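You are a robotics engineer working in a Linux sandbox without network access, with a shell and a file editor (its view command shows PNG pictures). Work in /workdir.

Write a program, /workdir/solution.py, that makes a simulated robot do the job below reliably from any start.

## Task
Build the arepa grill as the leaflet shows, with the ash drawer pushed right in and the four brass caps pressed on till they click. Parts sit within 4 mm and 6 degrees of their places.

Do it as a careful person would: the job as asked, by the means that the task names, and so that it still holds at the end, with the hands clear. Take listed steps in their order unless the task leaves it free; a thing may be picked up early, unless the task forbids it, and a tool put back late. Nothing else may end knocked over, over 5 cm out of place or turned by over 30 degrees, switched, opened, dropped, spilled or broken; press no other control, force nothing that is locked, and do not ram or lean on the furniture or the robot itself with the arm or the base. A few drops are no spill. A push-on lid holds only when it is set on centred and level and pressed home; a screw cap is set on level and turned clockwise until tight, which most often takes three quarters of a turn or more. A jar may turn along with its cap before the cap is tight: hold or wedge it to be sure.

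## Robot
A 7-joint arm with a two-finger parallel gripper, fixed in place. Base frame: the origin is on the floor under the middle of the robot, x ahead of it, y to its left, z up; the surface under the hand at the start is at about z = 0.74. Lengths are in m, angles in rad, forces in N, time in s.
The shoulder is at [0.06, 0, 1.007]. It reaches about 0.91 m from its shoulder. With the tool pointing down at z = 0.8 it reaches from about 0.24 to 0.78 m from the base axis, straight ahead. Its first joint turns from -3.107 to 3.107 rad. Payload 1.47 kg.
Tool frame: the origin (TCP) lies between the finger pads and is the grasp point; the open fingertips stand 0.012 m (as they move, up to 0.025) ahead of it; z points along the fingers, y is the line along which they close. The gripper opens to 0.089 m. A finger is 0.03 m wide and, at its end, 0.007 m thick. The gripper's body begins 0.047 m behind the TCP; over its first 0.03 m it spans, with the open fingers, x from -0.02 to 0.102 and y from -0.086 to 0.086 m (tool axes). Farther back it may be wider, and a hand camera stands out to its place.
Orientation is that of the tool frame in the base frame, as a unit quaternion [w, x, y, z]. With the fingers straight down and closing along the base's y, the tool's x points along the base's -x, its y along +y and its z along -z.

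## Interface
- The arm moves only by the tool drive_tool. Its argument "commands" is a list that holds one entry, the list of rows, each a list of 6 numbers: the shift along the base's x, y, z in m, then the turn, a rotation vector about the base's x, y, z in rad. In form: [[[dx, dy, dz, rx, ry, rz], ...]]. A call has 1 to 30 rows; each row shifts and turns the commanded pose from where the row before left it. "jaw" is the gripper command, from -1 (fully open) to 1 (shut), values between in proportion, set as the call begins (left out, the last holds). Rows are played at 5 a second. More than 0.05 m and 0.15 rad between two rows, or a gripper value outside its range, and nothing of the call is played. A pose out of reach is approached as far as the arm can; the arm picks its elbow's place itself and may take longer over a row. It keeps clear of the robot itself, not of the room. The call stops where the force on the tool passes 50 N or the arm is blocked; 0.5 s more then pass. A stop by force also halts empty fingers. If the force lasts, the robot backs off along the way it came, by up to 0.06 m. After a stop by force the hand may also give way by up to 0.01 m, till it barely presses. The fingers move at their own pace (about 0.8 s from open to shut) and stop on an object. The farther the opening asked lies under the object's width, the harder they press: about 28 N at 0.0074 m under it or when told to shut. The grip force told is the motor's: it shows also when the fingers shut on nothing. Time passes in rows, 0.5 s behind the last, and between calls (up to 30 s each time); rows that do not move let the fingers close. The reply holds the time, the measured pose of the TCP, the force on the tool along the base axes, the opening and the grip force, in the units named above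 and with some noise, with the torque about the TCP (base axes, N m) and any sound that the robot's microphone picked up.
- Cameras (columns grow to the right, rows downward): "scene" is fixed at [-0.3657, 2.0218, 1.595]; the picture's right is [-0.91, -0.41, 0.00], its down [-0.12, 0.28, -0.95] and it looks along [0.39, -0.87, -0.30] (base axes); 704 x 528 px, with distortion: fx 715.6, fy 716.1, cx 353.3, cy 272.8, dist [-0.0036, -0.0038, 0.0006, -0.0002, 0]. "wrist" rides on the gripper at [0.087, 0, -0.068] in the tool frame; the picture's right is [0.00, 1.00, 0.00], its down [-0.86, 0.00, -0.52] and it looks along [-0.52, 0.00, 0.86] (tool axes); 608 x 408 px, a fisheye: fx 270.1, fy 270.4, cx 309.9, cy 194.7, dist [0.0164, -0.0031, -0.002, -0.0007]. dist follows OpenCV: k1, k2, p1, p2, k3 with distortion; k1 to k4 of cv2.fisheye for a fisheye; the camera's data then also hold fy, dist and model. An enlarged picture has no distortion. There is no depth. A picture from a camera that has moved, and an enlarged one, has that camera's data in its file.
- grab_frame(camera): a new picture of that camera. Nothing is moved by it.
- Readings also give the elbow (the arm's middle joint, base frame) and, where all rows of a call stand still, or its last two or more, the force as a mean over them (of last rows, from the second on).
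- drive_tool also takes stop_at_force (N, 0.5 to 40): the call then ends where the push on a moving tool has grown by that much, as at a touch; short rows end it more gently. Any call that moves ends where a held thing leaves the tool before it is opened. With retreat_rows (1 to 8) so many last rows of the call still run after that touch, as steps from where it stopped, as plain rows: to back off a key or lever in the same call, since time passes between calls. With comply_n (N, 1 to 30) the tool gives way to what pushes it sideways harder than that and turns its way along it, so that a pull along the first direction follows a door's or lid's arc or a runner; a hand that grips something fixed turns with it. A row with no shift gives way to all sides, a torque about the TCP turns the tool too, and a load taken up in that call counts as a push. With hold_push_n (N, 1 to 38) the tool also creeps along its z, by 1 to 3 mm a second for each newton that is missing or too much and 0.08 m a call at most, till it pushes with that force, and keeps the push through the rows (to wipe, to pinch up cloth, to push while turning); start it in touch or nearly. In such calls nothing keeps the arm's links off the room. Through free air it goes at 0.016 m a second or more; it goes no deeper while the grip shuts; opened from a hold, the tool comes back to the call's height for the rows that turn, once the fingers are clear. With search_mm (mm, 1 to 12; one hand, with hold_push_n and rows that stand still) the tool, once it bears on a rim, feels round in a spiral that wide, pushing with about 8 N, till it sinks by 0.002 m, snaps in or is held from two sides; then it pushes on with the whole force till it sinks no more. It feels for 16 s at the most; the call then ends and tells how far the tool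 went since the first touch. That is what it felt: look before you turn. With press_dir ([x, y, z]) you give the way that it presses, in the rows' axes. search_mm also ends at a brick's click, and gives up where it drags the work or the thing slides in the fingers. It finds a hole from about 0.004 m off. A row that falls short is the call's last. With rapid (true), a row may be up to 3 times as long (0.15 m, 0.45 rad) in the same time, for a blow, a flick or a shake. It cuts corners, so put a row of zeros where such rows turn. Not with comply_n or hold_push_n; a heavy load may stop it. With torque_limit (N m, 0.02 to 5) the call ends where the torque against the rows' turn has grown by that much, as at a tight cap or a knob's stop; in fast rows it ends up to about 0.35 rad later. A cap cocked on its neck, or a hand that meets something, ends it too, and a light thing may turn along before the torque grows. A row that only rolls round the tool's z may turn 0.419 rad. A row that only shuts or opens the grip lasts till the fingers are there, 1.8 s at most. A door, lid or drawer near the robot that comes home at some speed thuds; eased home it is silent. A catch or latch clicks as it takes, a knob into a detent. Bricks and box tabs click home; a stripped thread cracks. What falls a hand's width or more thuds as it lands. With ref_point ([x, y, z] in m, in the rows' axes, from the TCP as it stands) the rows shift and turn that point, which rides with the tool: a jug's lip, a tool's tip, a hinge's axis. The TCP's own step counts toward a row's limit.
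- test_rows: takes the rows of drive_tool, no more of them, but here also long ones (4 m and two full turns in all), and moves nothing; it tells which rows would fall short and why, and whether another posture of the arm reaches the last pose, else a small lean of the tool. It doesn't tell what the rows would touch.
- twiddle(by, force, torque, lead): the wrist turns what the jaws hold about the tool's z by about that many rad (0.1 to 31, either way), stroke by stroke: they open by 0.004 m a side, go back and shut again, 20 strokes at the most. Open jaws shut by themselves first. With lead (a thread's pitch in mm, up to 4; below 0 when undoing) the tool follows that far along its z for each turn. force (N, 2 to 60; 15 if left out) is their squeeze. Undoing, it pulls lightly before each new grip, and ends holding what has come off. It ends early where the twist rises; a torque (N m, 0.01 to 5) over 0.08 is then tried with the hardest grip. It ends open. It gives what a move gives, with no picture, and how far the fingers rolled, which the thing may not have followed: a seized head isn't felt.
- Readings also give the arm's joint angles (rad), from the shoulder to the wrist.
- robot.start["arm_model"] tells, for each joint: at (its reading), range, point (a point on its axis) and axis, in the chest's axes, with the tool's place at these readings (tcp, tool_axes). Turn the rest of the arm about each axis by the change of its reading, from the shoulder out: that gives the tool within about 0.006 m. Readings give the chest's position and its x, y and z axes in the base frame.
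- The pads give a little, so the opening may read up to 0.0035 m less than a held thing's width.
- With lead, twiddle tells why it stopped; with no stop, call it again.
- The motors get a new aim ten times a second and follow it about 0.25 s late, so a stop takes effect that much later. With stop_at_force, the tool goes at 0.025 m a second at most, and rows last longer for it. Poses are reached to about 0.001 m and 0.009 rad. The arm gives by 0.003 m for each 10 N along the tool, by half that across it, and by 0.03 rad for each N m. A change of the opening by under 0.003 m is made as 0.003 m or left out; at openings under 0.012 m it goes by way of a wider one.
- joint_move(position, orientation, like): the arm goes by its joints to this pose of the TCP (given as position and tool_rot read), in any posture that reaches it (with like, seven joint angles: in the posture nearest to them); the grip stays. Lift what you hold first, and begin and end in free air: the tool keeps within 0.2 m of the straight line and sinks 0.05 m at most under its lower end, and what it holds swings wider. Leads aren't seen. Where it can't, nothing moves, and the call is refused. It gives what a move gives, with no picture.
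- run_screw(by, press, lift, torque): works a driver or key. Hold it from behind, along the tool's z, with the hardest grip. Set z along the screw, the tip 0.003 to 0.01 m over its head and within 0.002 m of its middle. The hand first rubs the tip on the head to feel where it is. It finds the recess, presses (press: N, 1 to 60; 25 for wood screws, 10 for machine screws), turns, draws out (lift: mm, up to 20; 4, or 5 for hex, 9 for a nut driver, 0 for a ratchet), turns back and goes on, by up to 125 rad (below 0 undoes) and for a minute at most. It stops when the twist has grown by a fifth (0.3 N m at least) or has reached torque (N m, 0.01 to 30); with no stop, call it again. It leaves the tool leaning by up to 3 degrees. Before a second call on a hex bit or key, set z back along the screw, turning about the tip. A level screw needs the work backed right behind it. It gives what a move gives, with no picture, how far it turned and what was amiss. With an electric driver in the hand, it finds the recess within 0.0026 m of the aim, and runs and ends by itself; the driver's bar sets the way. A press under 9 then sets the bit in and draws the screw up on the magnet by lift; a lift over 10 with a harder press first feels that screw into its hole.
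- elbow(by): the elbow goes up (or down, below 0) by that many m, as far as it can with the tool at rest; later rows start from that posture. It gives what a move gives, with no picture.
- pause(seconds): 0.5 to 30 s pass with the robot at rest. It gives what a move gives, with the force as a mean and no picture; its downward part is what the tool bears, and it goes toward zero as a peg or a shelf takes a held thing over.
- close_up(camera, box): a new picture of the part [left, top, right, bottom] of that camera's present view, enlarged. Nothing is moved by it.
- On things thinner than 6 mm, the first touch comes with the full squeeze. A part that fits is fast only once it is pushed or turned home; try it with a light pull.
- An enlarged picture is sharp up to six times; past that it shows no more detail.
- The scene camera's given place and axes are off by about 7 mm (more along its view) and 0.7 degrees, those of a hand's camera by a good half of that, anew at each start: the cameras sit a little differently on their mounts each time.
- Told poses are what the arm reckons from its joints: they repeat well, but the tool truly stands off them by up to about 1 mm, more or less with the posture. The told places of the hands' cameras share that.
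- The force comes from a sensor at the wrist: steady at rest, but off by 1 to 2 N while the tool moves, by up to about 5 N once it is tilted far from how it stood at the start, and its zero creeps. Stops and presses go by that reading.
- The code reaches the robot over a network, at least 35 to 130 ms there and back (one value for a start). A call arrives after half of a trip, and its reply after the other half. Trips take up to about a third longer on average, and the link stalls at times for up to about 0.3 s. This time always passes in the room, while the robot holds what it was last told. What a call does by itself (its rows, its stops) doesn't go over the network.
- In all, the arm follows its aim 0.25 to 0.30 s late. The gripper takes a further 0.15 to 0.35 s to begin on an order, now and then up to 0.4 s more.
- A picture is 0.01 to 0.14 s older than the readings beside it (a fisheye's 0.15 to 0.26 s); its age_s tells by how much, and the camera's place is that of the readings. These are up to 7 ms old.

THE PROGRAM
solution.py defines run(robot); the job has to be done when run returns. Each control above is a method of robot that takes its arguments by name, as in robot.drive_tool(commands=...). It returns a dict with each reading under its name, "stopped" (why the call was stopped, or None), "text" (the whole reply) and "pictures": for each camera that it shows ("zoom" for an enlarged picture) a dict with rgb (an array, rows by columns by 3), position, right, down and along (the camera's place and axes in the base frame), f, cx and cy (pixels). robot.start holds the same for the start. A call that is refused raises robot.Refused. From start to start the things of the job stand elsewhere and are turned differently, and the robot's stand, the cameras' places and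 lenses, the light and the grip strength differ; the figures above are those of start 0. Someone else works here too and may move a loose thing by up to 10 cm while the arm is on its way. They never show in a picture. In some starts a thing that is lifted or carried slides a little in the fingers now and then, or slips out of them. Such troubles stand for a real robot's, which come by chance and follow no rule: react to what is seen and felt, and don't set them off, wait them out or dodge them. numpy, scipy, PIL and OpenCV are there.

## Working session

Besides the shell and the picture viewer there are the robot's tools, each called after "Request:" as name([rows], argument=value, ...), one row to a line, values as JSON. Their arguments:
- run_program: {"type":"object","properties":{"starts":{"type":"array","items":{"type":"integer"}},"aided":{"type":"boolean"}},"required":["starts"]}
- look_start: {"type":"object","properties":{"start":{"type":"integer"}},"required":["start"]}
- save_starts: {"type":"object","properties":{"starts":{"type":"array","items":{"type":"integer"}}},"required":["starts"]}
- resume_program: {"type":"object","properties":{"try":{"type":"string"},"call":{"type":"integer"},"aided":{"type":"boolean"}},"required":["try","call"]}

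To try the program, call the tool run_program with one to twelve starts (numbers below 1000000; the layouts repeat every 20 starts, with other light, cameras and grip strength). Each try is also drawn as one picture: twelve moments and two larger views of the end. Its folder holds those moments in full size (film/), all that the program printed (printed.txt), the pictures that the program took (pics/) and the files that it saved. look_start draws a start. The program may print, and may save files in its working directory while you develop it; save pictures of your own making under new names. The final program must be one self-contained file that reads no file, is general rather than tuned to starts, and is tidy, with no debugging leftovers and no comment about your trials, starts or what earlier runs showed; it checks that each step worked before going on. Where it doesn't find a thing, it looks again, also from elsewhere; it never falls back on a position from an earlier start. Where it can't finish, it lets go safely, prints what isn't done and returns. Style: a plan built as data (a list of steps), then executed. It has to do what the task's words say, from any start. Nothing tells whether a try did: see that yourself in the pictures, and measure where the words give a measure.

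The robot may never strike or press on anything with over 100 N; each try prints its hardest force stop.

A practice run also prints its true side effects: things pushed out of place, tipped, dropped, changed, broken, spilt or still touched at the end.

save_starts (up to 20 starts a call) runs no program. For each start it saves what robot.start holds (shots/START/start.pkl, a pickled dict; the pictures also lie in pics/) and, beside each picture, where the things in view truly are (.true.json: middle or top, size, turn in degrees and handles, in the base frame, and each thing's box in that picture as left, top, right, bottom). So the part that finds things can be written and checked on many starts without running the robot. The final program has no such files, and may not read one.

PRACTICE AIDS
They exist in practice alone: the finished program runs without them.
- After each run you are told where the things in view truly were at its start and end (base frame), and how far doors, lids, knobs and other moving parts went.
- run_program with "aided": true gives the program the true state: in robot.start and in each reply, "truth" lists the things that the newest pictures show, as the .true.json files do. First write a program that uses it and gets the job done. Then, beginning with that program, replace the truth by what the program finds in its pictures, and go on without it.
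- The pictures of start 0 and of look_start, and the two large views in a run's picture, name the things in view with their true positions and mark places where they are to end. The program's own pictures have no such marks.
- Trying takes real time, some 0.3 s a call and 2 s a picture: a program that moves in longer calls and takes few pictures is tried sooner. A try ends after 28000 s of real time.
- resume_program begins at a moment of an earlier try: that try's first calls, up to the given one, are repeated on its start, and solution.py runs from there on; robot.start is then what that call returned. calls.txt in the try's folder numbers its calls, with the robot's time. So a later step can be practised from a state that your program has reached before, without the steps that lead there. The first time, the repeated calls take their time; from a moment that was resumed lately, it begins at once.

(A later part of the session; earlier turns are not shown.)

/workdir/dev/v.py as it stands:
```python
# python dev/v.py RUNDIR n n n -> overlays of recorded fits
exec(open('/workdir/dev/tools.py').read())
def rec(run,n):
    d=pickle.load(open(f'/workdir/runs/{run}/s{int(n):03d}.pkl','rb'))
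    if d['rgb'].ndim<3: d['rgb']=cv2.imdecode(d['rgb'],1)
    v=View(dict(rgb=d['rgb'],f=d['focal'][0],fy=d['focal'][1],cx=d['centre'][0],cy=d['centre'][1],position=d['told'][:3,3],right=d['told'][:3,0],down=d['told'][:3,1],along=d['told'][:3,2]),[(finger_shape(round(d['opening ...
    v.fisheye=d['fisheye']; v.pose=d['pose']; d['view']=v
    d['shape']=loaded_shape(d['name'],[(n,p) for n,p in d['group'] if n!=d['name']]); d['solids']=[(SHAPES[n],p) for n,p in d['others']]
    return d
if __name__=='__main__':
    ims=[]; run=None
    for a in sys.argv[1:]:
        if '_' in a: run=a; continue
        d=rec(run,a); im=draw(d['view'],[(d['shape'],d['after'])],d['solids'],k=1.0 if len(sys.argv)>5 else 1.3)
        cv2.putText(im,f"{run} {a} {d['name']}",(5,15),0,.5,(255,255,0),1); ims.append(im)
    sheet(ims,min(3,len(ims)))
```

```bash
cd /workdir && sed -n '/== cap 1/,$p' runs/014_start23/printed.txt | cut -c1-140 | head -34; for s in 25 26 30 31; do grep -E "push short|heard" runs/014_start$s/printed.txt | grep -v "new keys"| sed 's/.*push short/push/; s/.*heard.: /h/' | grep -v SOUND | paste -s; done; python - <<'E'
from PIL import Image
import glob
ims=[Image.open(f'/workdir/runs/014_start{s}/film.png').crop((640,600,1280,1000)) for s in (23,26)]
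print(sorted(glob.glob('/workdir/runs/014_start23/pics/*'))[-3:], sorted(glob.glob('/workdir/runs/014_start23/film/*'))[-4:])
E
python dev/v.py 014_start23 $(ls runs/014_start23/s[0-9]*.pkl | tail -4 | sed 's/.*\/s//; s/.pkl//')
```

```text
== cap 1 of 4 c376 t758 cpu61 real1630 rss343
  take cap [449.6 -194.2 739.6] cost 0.0 lean 0 strain 0 stretch 0.359 roll 3
  s94 c379 cap sup 0.92/155 d[0.2 -0.2 1.3][0.0 0.0 -0.0]
  s95 c387 cap (held) sup 0.90>0.90>0.90/83 d[1.1 -0.4 1.1][-0.4 -0.1 -0.0]
  s96 c387 base sup 0.62>0.62/700 d[0.8 0.4 0.0][0.0 0.0 0.0] vs truth [0.1 0.1 3.6] yaw 0.2 tilt 0
    c391 t786 at [563.8 100.1 899.1] F[-0.1 -0.4 0.7] w28.1 touch  
  let go at [-104.8 70.8 130.4] F[-0.1 -0.4 0.7] w28.1
    c396 SOUND ['heard: snap']
    c396 t797 at [568.1 102.5 909.9] F[-5.6 -0.5 27.8] w0.0 None {'heard': 'snap'} 
    new keys {'heard': 'snap'}
  push short -1.2
  s97 c399 cap sup 0.91/152 d[0.6 -0.1 1.0][0.0 0.0 -0.0]
== cap 2 of 4 c399 t801 cpu64 real1742 rss343
  take cap [405.0 -292.5 739.6] cost 0.0 lean 0 strain 0 stretch 0.376 roll -10
  s98 c401 cap sup 0.89/173 d[-4.0 -0.7 0.9][0.0 0.0 0.0]
  s99 c408 cap (held) sup 0.70>0.71>0.71/88 d[0.5 -0.2 0.6][-0.1 -0.4 0.1]
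  s100 c408 base sup 0.70>0.70/904 d[-0.6 -1.1 0.0][0.0 0.0 0.0] vs truth [-1.2 0.1 3.6] yaw 0.2 tilt 0
    c412 t828 at [652.5 -90.0 899.1] F[0.0 -0.1 1.2] w27.6 touch  
  let go at [106.2 70.7 130.9] F[0.0 -0.1 1.2] w27.6
    c417 SOUND ['heard: snap']
    c417 t839 at [655.3 -88.6 910.0] F[-5.6 1.1 24.3] w0.0 None {'heard': 'snap'} 
  push short -1.1
  s101 c420 cap sup 0.92/152 d[1.0 -0.8 1.0][0.0 0.0 -0.0]
== cap 3 of 4 c420 t843 cpu68 real1862 rss455
  take cap [480.5 -253.1 739.6] cost 0.0 lean 0 strain 0 stretch 0.415 roll 2
  s102 c422 cap sup 0.92/155 d[-0.0 -0.5 1.4][0.0 0.0 -0.0]
  s103 c428 cap (held) sup 0.84>0.84>0.84/86 d[0.0 -0.5 1.2][-0.2 0.0 0.1]
  s104 c428 base sup 0.66>0.66/403 d[-0.3 0.8 0.0][0.0 0.0 -0.2] vs truth [-0.8 0.3 3.6] yaw -0.0 tilt 0
    c430 t863 at [437.4 41.6 899.4] F[-0.4 -0.6 0.7] w27.6 touch  
  let go at [-104.6 -68.7 130.6] F[-0.4 -0.6 0.7] w27.6
    c435 SOUND ['heard: snap']
    c435 t873 at [439.4 43.0 909.8] F[-13.3 -2.6 36.3] w0.0 None {'heard': 'snap'} 
  push short -1.3
  s105 c438 cap sup 0.93/152 d[0.6 -0.6 1.0][0.0 0.0 -0.0]
push -0.6	h'snap'} 	push -1.1	h'thud, thud'} 
push 1.6	h'snap'} 	push -1.1	h'snap'} 	push -0.9	h'snap'} 	push -1.5	h'snap'} 	push -0.9
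push -1.3	h'snap'} 	push -0.9	h'snap'} 	push -1.2	h'snap'} 	push -0.9	h'snap'} 	push -1.2
push -0.7	h'snap'} 	push -1.5	h'snap'} 	push -1.2	h'snap'} 	push -1.4	h'snap'} 	push -1.6
['/workdir/runs/014_start23/pics/507_zoom.png', '/workdir/runs/014_start23/pics/510_zoom.json', '/workdir/runs/014_start23/pics/510_zoom.png'] ['/workdir/runs/014_start23/film/08_491s.png', '/workdir/runs/014_start23/film/09_676s.png', '/workdir/runs/014_start23/film/10_793s.png', '/workdir/runs/014_start23/film/11_917s.png']
```

View /workdir/pics/m.png

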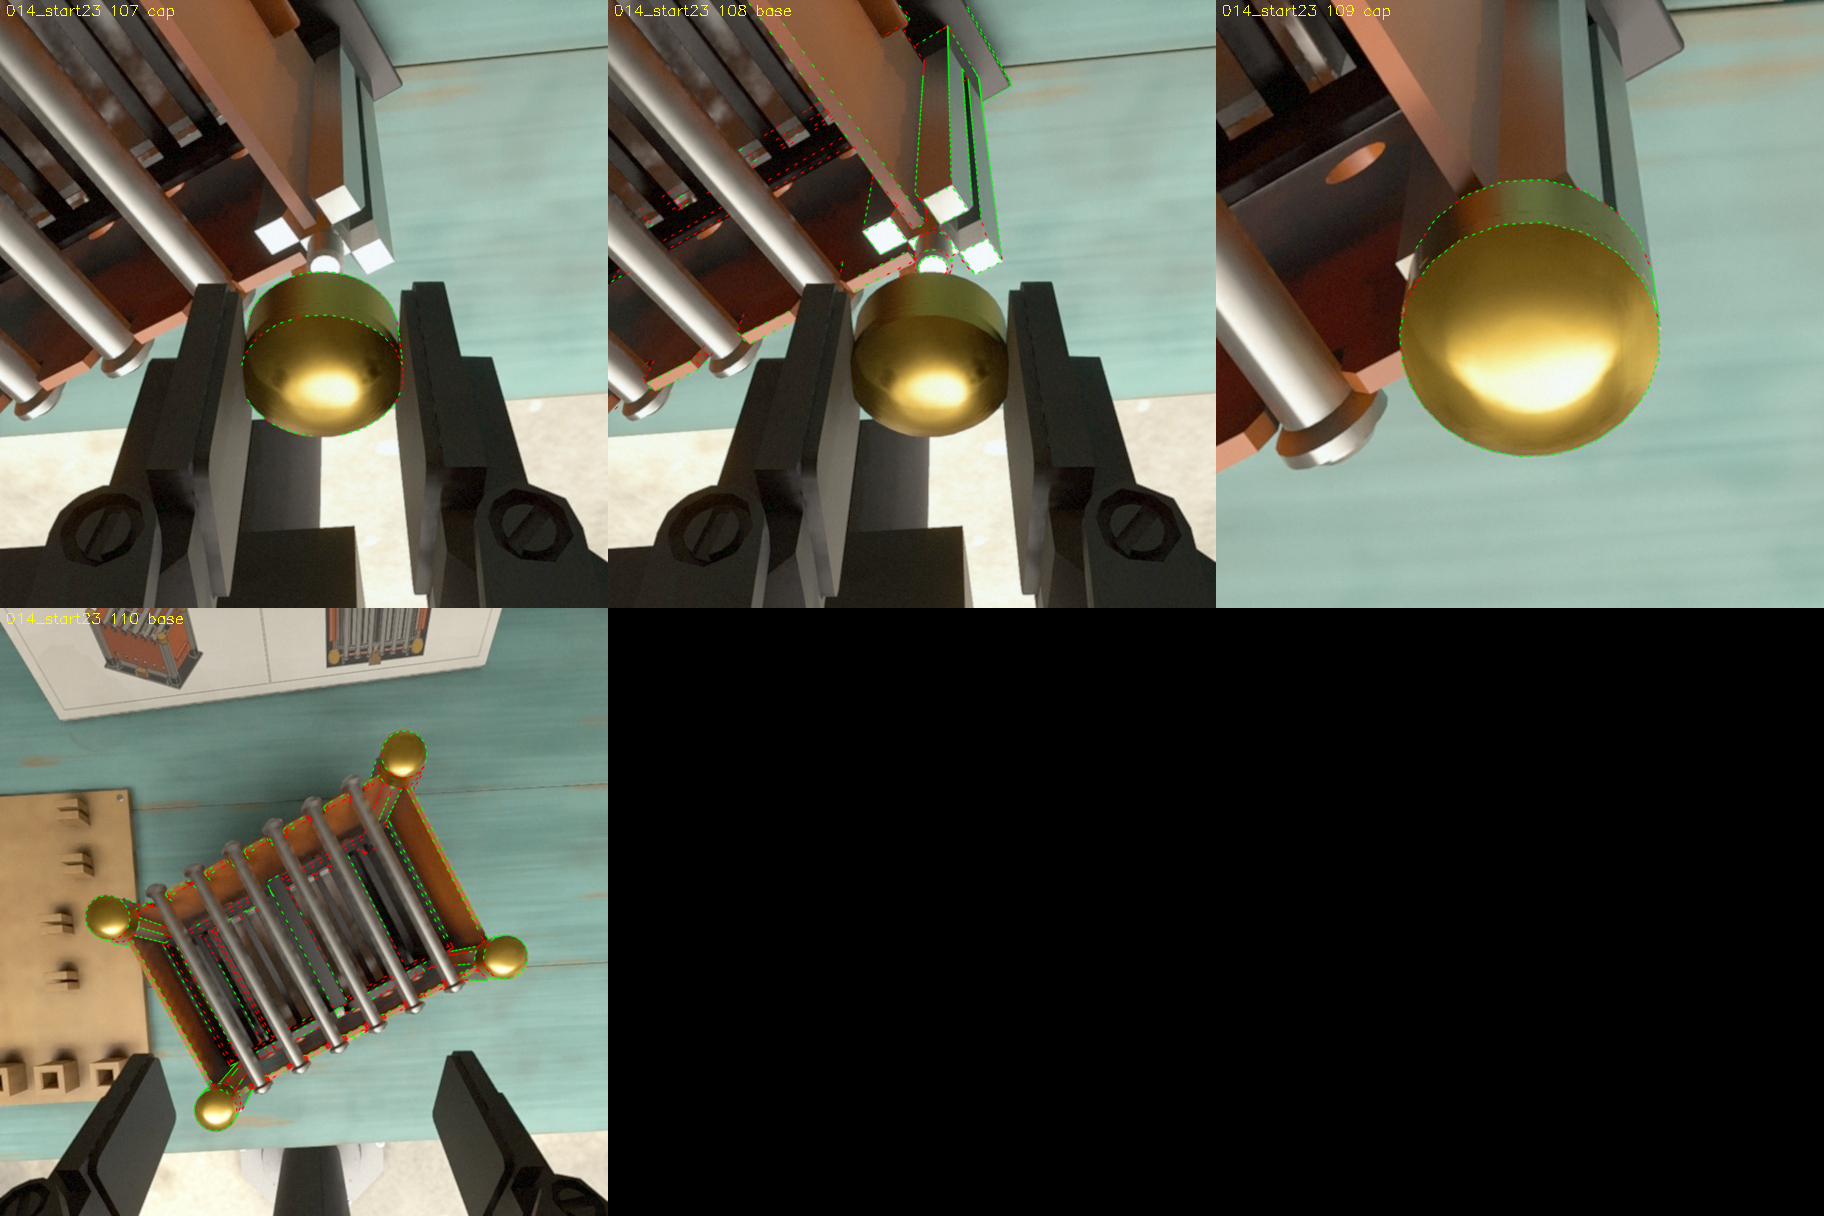

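```bash
cd /workdir; wc -l src/*.py dev/*.py; cat mk.sh
```

```text
   174 src/10_geom.py
   127 src/20_models.py
   209 src/30_vision.py
   153 src/35_bench.py
   156 src/40_arm.py
   295 src/45_scene.py
   439 src/50_job.py
    35 dev/b1.py
    37 dev/e1.py
    38 dev/e2.py
    39 dev/e3.py
    11 dev/e4.py
    40 dev/e5.py
    44 dev/e6.py
    22 dev/e7.py
     4 dev/ed.py
    25 dev/h1.py
     9 dev/h2.py
     8 dev/j.py
    19 dev/m1.py
    18 dev/m2.py
    42 dev/m3.py
    29 dev/m4.py
    37 dev/mini.py
    20 dev/resume.py
     8 dev/s.py
    95 dev/spy.py
    25 dev/t1.py
    25 dev/t2.py
    23 dev/t3.py
    25 dev/t4.py
    76 dev/tools.py
    16 dev/v.py
  2323 total
#!/bin/sh
# ./mk.sh -> dev build with logging; ./mk.sh final -> clean build
cd /workdir; if [ "$1" = final ]; then cat src/*.py > solution.py; else cat src/*.py dev/spy.py $1 > solution.py; fi; python -m py_compile solution.py
```

```bash
cd /workdir; cat src/50_job.py
```

```text
# -------------------------------------------------------------------------------------- the job

BENCH_HEIGHT = 0.74
CRUISE = 0.165
SEEN, PLAINLY_SEEN = 0.45, 0.72
DRAWER_PUSH = grips((0, -93.3, 5), [-90], 0, 0, (-18,))[0].pose
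CAP_PUSH = grips((0, 0, CAP_TOP), [0], 0, 0)[0].pose


def spreads(*rows):
    """Expected shifts (millimetres) and turns (degrees) of a thing: the usual ones, then wider ones."""
    return np.array(rows) * np.repeat([MM, DEG], 3)


FROM_ABOVE = spreads([7, 7, 0, 0, 0, 3.5], [16, 16, 0, 0, 0, 8])
UNDERFOOT = spreads([2.5, 2.5, 0, 0, 0, 1.2], [8, 8, 0, 0, 0, 4])
LYING = spreads([4, 4, 1, 0, 0, 2], [12, 12, 1, 0, 0, 6])
STANDING = spreads([3, 3, 0.7, 1.2, 0.7, 1.5], [5, 5, 3, 3, 2, 3])
CRADLED = spreads([0.8, 1.5, 0.3, 0, 0, 0.3], [2, 3, 1, 0.5, 0, 1])
IN_HAND = spreads([1.2, 0.7, 1, 0.7, 0.6, 0.7], [4, 0.7, 4, 1, 3, 1], [9, 0.7, 9, 1, 9, 1])
AT_REST = {"post": STANDING, "side panel": STANDING, "end panel": STANDING, "bar": CRADLED,
           "drawer": LYING, "grate": LYING, "cap": LYING * [1, 1, 1, 0, 0, 0]}


class Builder:
    """Carries out the steps of the plan."""

    def __init__(self, robot):
        self.arm, self.scene = Arm(robot), Scene(BENCH_HEIGHT)
        self.base = self.held = self.held_by = self.taken_from = self.seat = None
        self.fitted = []

    # ------------------------------------------------------------------------------ getting about

    def raised(self, tool, clearance=CRUISE):
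        """The pose, lifted till the hand and its load clear everything of the kit."""
        points = hand_points(round(self.arm.opening, 3))[0]
        if self.held:
            points = np.vstack([points, apply(self.held.local, self.held.shape.corners)])
        return pulled_in(shift(z=max(self.scene.height + clearance - apply(tool, points)[:, 2].min(), 0)) @ tool)

    def travel(self, goal, opening=None):
        """Rises, crosses the bench, and comes down to a pose."""
        arm = self.arm
        if self.held:
            opening = None
        elif arm.twisted:
            self.unfold()
        if opening is not None and abs(opening - arm.opening) > 2 * MM:
            arm.move(self.raised(arm.aim))
        arm.move(self.raised(arm.aim), self.raised(goal), goal, opening=opening)

    def unfold(self):
        """Rises well clear of the bench, and gives the arm its plainest posture."""
        arm, out = self.arm, bearing(self.arm.pose)
        arm.move(self.raised(arm.aim), self.raised(arm.aim, 0.3))
        arm.unfold(hand(apply(flat(*SHOULDER[:2], self.scene.height, out), [0.44, 0, 0.33]), out))

    def vantage(self, thing, height=0.22):
        """A pose from which the camera looks down on a thing; the more steeply, the farther out it is."""
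        out = bearing(thing.pose)
        lean = np.interp(np.linalg.norm(thing.pose[:2, 3] - SHOULDER[:2]), [0.33, 0.5], [0, CAMERA_SLANT])
        spot = apply(flat(*thing.pose[:2, 3], self.scene.height, out), [-0.02 - 0.09 * lean, 0, height])
        return self.raised(hand(spot, out, lean))

    # ------------------------------------------------------------------------------------ looking

    def sight(self, thing, view, choices, pivot=None):
        """Fits a thing, with all that it carries, to a view; tells whether it is there."""
        shape, others = self.scene.group_shape(thing), self.scene.solids(without=self.scene.group(thing))
        best = Fit(thing.pose, 0.0, 0)
        for spread in choices:
            if best.support < PLAINLY_SEEN or thing is self.held:
                found = fit(shape, thing.pose, [view], spread, others, pivot)
                best = found if found.support > best.support + 0.07 else best
        if best.support > SEEN:
            thing.pose = best.pose
        return best.support > SEEN

    def close_up(self, thing, margin=8):
        return self.arm.look_at(np.vstack([other.corners() for other in self.scene.group(thing)]), margin)

    def glance(self, thing):
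        """Whether a thing lies on the bench about where it was, as seen from here."""
        thing.pose = flat(*thing.pose[:2, 3], self.scene.height, yaw_of(thing.pose))
        return self.sight(thing, self.close_up(thing, 14), FROM_ABOVE)

    def inspect(self, thing):
        """The same, as seen from right above it."""
        self.travel(self.vantage(thing, 0.26 if thing is self.base and self.fitted else 0.22), FULL_OPENING)
        return self.glance(thing)

    def scan(self):
        """Views of the whole bench from above."""
        stations = [hand((0.52, y, self.scene.height + 0.37), 0, CAMERA_SLANT) for y in np.linspace(0.44, -0.44, 5)]
        views = []
        for station in stations if self.arm.pose[1, 3] > 0 else stations[::-1]:
            self.travel(station, FULL_OPENING)
            views.append(self.arm.look())
        return views

    def locate(self, thing):
        """Finds a thing on the bench: where it was, else round about, else anywhere."""
        if self.inspect(thing):
            return
        last, others = thing.pose, self.scene.solids(without=self.scene.group(thing))
        for look_round in (lambda: [self.arm.look()], self.scan):
            bench = Bench(look_round(), self.scene.height)
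            found = bench.caps(others) if thing.name == "cap" else bench.find(thing.name, self.scene.group_shape(thing), others)
            for thing.pose in sorted(found, key=lambda pose: apart(pose, last)[0])[:3]:
                if self.inspect(thing):
                    return
        thing.pose = last
        raise Trouble(f"the {thing.name} was not found")

    def look_round_base(self):
        """Makes sure of where the base is, and of the loose parts near it."""
        if self.held:
            self.put_down(self.taken_from)
        self.locate(self.base)
        near = [part for part in self.scene.named("grate", "cap", "drawer")
                if part.carrier is None and apart(part.pose, self.base.pose)[0] < 0.3]
        for part in [part for part in near if not self.glance(part)]:
            self.locate(part)

    def calibrate(self):
        """Learns how the camera sits on the hand, and, by touch, how high the bench is."""
        arm, base, views = self.arm, self.base, []
        out = bearing(base.pose)
        for yaw, lean in ((-90 * DEG, 0), (0, 0), (90 * DEG, 0), (0, CAMERA_SLANT)):
            spot = apply(flat(*base.pose[:3, 3], out + yaw), [-0.02 - 0.04 * lean, 0, 0.22 - 0.05 * lean])
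            self.travel(pulled_in(hand(spot, out + yaw, lean)), FULL_OPENING)
            views.append(self.close_up(base, 14))
        _, base.pose, support = fit_mount(views, base.shape, base.pose)
        if support < SEEN:
            raise Trouble("the base is not where it was")
        touch = hand(apply(base.pose, [0, 0, PLATE_TOP * MM + fingertip(0)]), out)
        self.travel(shift(z=40 * MM) @ touch, 0.0)
        untouched = arm.feel(shift(z=-7 * MM) @ touch, 4, stride=2.5 * MM)
        error = arm.pose[2, 3] - touch[2, 3]
        arm.move(shift(z=40 * MM) @ touch)
        if untouched or abs(error) > 6 * MM:
            raise Trouble("the base was not felt where it was seen")
        self.scene.height += error
        arm.mount_error, base.pose, _ = fit_mount(views, base.shape, shift(z=error) @ base.pose)

    def survey(self):
        """Finds all the parts, and what else is on the bench."""
        scene = self.scene = Scene(self.scene.height)

        def add(name):
            for pose in bench.find(name, loaded_shape(name, PACKED.get(name, ())), scene.solids()):
                thing = Thing(name, pose)
                scene.things += [thing, *(Thing(part, pose @ place, thing) for part, place in PACKED.get(name, ()))]
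                return thing
            raise Trouble(f"the {name} was not found")

        views = self.scan()
        bench = Bench(views, scene.height)
        self.base = add("base")
        self.calibrate()
        for view in views:
            view.pose = view.told @ self.arm.mount_error
        bench = Bench(views, scene.height)
        found = [add(name) for name in ("rack", "grate", "drawer", "holder")]
        caps = bench.caps(scene.solids())[:4]
        if len(caps) < 4:
            raise Trouble("not all the caps were found")
        scene.things += [Thing("cap", pose) for pose in caps]
        top, clutter = bench.top_and_clutter(scene.solids())
        scene.to_edge, scene.to_clutter = distance_from(~top), distance_from(clutter)
        for thing in found:
            self.locate(thing)

    # ------------------------------------------------------------------------ taking and leaving

    def reach_in(self, tool):
        """Brings the open fingers from just behind a pose to it."""
        self.arm.settle(tool @ BACK_OFF)
        if not self.arm.feel(tool, 8):
            self.arm.move(tool @ BACK_OFF, pace=0.4)
            raise Trouble("the fingers met something")

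    def pinch(self, grip):
        self.arm.grip(0)
        if not 0.4 * grip.width < self.arm.opening or abs(self.arm.opening - grip.width) > 4 * MM:
            self.open_and_leave(grip)
            raise Trouble("the fingers did not close on the part")

    def open_and_leave(self, grip):
        self.arm.grip(min(max(grip.opening, self.arm.opening + 8 * MM), FULL_OPENING))
        self.arm.move(pulled_in(self.arm.aim @ BACK_OFF), pace=0.4)

    def take(self, part, grip):
        arm = self.arm
        self.travel(part.pose @ grip.strain @ BACK_OFF, grip.opening)
        if not self.sight(part, self.close_up(part), AT_REST[part.name]):
            self.locate(part.carrier or part)
            raise Trouble(f"the {part.name} was not where it had been")
        self.reach_in(part.pose @ grip.strain)
        self.pinch(grip)
        self.held, self.held_by, self.taken_from = part, grip, part.pose
        part.carrier, part.local = arm, inv(grip.pose)
        if not arm.feel(shift(z=KINDS[part.name].lift) @ arm.aim, 30):
            raise Trouble(f"the {part.name} did not come free")

    def let_go(self, carrier=None):
        self.held.hand_over(carrier)
        self.held = None
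        self.open_and_leave(self.held_by)

    def holding(self, pose):
        """The tool's pose that gives the held part this pose."""
        return pose @ inv(self.held.local)

    def check_hold(self, view):
        if not self.sight(self.held, view, IN_HAND, pivot=inv(self.held.local)):
            raise Trouble(f"the {self.held.name} is not seen in the fingers")

    def put_down(self, spot):
        """Lays the held part on the bench."""
        part = self.held
        self.travel(self.holding(shift(z=30 * MM) @ spot))
        self.arm.feel(self.holding(shift(z=-4 * MM) @ spot), 4)
        self.let_go()
        part.pose = spot

    def set_aside(self, part, kept_free, suits=lambda spot: True):
        """Moves a loose part to a free spot that suits."""
        for spot in free_spots(self.scene, part, kept_free)[:400]:
            choice = suits(spot) and choose_grip(self.scene, part, CARRYING_GRIPS[part.name], [spot])
            if choice:
                self.take(part, choice[0])
                self.put_down(spot)
                self.locate(part)
                return
        raise Trouble(f"there is no place for the {part.name}")

    # ----------------------------------------------------------------------------------- the base

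    def clear_way(self, route):
        """Moves loose parts out of the way of the base, of the drawer, and of the hand."""
        swept, beside = working_area(route)
        for part in self.scene.named("grate", "cap"):
            if part.carrier is None and (self.scene.cover([part]) & (swept | beside if part.name == "cap" else swept)).any():
                self.set_aside(part, swept | beside)

    def drag(self, sense, leg):
        """Draws the base along a leg of its route, as far as one grip allows."""
        arm, base, scene = self.arm, self.base, self.scene
        others, way = scene.solids(without=scene.group(base)), unit(leg[-1][:3, 3] - leg[0][:3, 3])

        def merit(grip):
            tools = [pose @ grip.pose for pose in leg]
            free = list(itertools.takewhile(lambda tool: usable(scene, grip, tool, others, 0), tools))
            lever = 0 if sense else np.cross(way, tools[0][:3, 3] - leg[0][:3, 3])[2]
            return len(free) - 20 * abs(lever) - 0.1 * max(abs(wrist_roll(tool)) for tool in tools), grip, free

        options = [merit(grip) for grip in rib_grips(sense) if usable(scene, grip, base.pose @ grip.strain, scene.solids(), 0)]
        _, grip, tools = max(options, key=lambda option: option[0], default=(0, None, []))
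        if len(tools) < 3:
            raise Trouble("the base cannot be gripped")
        self.travel(base.pose @ grip.strain @ BACK_OFF, grip.opening)
        if not self.sight(base, self.close_up(base), UNDERFOOT):
            return
        self.reach_in(base.pose @ grip.strain)
        if not sense:
            self.pinch(grip)
            tools.append(shift(*3 * MM * unit(tools[-1][:3, 3] - tools[-3][:3, 3])) @ tools[-1])
        try:
            arm.feel(tools[0], 35)
            rows = [step_between(*pair) / 2 for pair in zip([arm.aim, *tools], tools) for _ in range(2)]
            arm.drive(rows + [STILL] * 3, stop_at_force=35)
        finally:
            moved = arm.pose @ inv(grip.pose)
            base.pose = flat(*moved[:2, 3], scene.height, yaw_of(moved))
            if sense:
                arm.feel(arm.aim @ inv(grip.pose) @ grip.strain, 15)
            self.open_and_leave(grip)

    def place_base(self):
        """Brings the base to where the arm can work all round it, and clears the drawer's lane."""
        for _ in range(8):
            self.look_round_base()
            legs = base_route(self.scene)
            self.clear_way([self.base.pose, *(pose for _, leg in legs for pose in leg)])
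            if not legs:
                return
            self.drag(*legs[0])
        raise Trouble("the base could not be brought into place")

    def clear_lane(self):
        self.look_round_base()
        self.clear_way([self.base.pose])

    # ---------------------------------------------------------------------------- fitting a part

    def at(self, seat, out=0.0, height=0.0):
        """The tool's pose that holds the part so far out of, and above, its seat."""
        return self.holding(self.base.pose @ shift(y=-out, z=height) @ seat)

    def short_of(self, seat):
        """How far the held part still is from its seat, along the base's axes."""
        return (inv(self.base.pose) @ self.held.pose)[:3, 3] - seat[:3, 3]

    def line_up(self, seat, out, height):
        """Carries the held part to a pose off its seat, and sights it and the grill there."""
        part, base = self.held, self.base
        self.travel(self.at(seat, out, height))
        around = np.vstack([apply(base.pose @ seat, part.shape.corners), part.corners()])
        view = self.arm.look_at(np.vstack([around + side for side in box(25, 25, 0) * MM]))
        self.check_hold(view)
        if not self.sight(base, view, UNDERFOOT, pivot=shift(*seat[:3, 3])):
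            self.locate(base)
            raise Trouble("the base is not where it was")

    def lower_in(self, seat):
        """Lowers the held part into its seat, and lets go once it is felt to be there."""
        arm, entry = self.arm, KINDS[self.held.name].entry
        self.line_up(seat, 0, entry + 20 * MM)
        arm.settle(self.at(seat, height=entry + 10 * MM))
        arm.feel(self.at(seat, height=-6 * MM), 10, stride=4 * MM)
        short = self.short_of(seat)[2]
        if short > KINDS[self.held.name].play:
            arm.feel(shift(z=entry + 20 * MM - short) @ arm.aim, 30)
            raise Trouble(f"the {self.held.name} did not go down")
        self.let_go(self.base)

    def push(self, contact, way, run, force):
        """Pushes with shut fingers, from so far before the pose where they should meet resistance;
        tells how far before it they did."""
        arm, start = self.arm, shift(*-run * way) @ contact
        arm.move(start @ BACK_OFF, opening=0.0, pace=0.5)
        arm.move(start, pace=0.4)
        arm.feel(shift(*0.02 * way) @ contact, force, stride=2 * MM)
        short = (contact[:3, 3] - arm.pose[:3, 3]) @ way
        arm.move(start, start @ BACK_OFF, pace=0.4)
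        return short

    def slide_in(self, seat):
        arm = self.arm
        self.line_up(seat, 60 * MM, CRUISE)
        arm.move(self.at(seat, DRAWER_RUN + 20 * MM, CRUISE), self.at(seat, DRAWER_RUN + 20 * MM, 30 * MM), pace=0.7)
        arm.settle(self.at(seat, DRAWER_RUN, 15 * MM))
        arm.feel(self.at(seat, DRAWER_RUN, 1 * MM), 4)
        arm.feel(self.at(seat, 6 * MM, 1 * MM), 10)
        short = -self.short_of(seat)[1]
        if short > KINDS["drawer"].play:
            arm.feel(self.at(seat, DRAWER_RUN + 20 * MM, 2 * MM), 30)
            raise Trouble("the drawer did not go in")
        self.let_go(self.base)
        self.push(self.base.pose @ seat @ DRAWER_PUSH, self.base.pose[:3, 1], short + 12 * MM, 10)

    def press_on(self, seat):
        self.lower_in(seat)
        contact = hand(apply(self.base.pose @ seat, CAP_PUSH[:3, 3]), heading(self.arm.aim))
        self.push(contact, np.array([0, 0, -1.0]), 12 * MM, 40)

    def fetch(self, name, seat):
        """Takes the nearest spare part of that name with a grip that also serves at its seat."""
        scene, kind = self.scene, KINDS[name]
        part = min((part for part in scene.named(name) if part not in self.fitted),
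                   key=lambda part: (part.carrier is not self.base, np.linalg.norm(part.pose[:2, 3] - SHOULDER[:2])))
        goals = [self.base.pose @ seat @ turn(z=angle * DEG) for angle in kind.turns]
        if not choose_grip(scene, part, kind.grips, goals) and part.carrier is None:
            self.set_aside(part, working_area([self.base.pose])[1],
                           lambda spot: choose_grip(scene, part, kind.grips, goals, spot))
        choice = choose_grip(scene, part, kind.grips, goals)
        if not choice:
            raise Trouble(f"there is no grip for the {name}")
        self.seat = inv(self.base.pose) @ choice[1]
        self.take(part, choice[0])

    def mount(self, name, seat, way):
        """Fits a part in the given way, and checks by sight that it sits in its place."""
        if not self.held:
            self.fetch(name, seat)
        part = self.held
        way(self, self.seat)
        part.local = self.seat
        if self.arm.opening < self.held_by.width:
            self.arm.grip(self.held_by.opening)
        seen = self.sight(part, self.close_up(part), AT_REST[name])
        distance, angle = apart(part.local, self.seat)
        if not seen or distance > 4 * MM or angle > 5 * DEG:
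            raise Trouble(f"the {name} is not seen in its place")
        part.local = self.seat
        self.fitted.append(part)

    def withdraw(self):
        self.inspect(self.base)

    def attempt(self, step):
        """Carries out a step, and tries again after trouble; tells whether it was done."""
        for _ in range(4):
            try:
                if self.held and self.arm.opening < 0.4 * self.held_by.width:
                    self.find_fallen()
                    return False
                step.action(self, *step.arguments)
                return True
            except (Trouble, self.arm.robot.Refused) as trouble:
                print(f"{step.title}: {trouble}")
        return False


Step = namedtuple("Step", "title action arguments", defaults=[()])
POST_FOOT = SOCKET_TOP - TENON
CORNERS = [(x, y) for y in (SOCKET_Y, -SOCKET_Y) for x in (-SOCKET_X, SOCKET_X)]


def mounting(name, places, way):
    return [Step(f"{name} {number} of {len(places)}", Builder.mount, (name, part_pose(*place), way))
            for number, place in enumerate(places, 1)]


PLAN = [
    Step("unfolding the arm", Builder.unfold),
    Step("finding the parts", Builder.survey),
    Step("base", Builder.place_base),
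    *mounting("post", [(x, y, POST_FOOT) for x, y in CORNERS], Builder.lower_in),
    *mounting("side panel", [(0, y, SOCKET_TOP) for y in (SOCKET_Y, -SOCKET_Y)], Builder.lower_in),
    *mounting("end panel", [(x, 0, SOCKET_TOP, 90) for x in (-SOCKET_X, SOCKET_X)], Builder.lower_in),
    Step("clearing the drawer's lane", Builder.clear_lane),
    *mounting("drawer", [(0, STOP_Y - 2.5 - DRAWER_BACK, PLATE_TOP)], Builder.slide_in),
    *mounting("grate", [(0, 0, SOCKET_TOP + LEDGE_TOP)], Builder.lower_in),
    *mounting("bar", [(x, 0, SOCKET_TOP + NOTCH_FLOOR + 5) for x in NOTCHES], Builder.lower_in),
    *mounting("cap", [(x, y, POST_FOOT + POST_TOP) for x, y in CORNERS], Builder.press_on),
    Step("withdrawing", Builder.withdraw),
]


def run(robot):
    builder = Builder(robot)
    for number, step in enumerate(PLAN):
        if not builder.attempt(step):
            print("Not done:", ", ".join(step.title for step in PLAN[number:]))
            return
```

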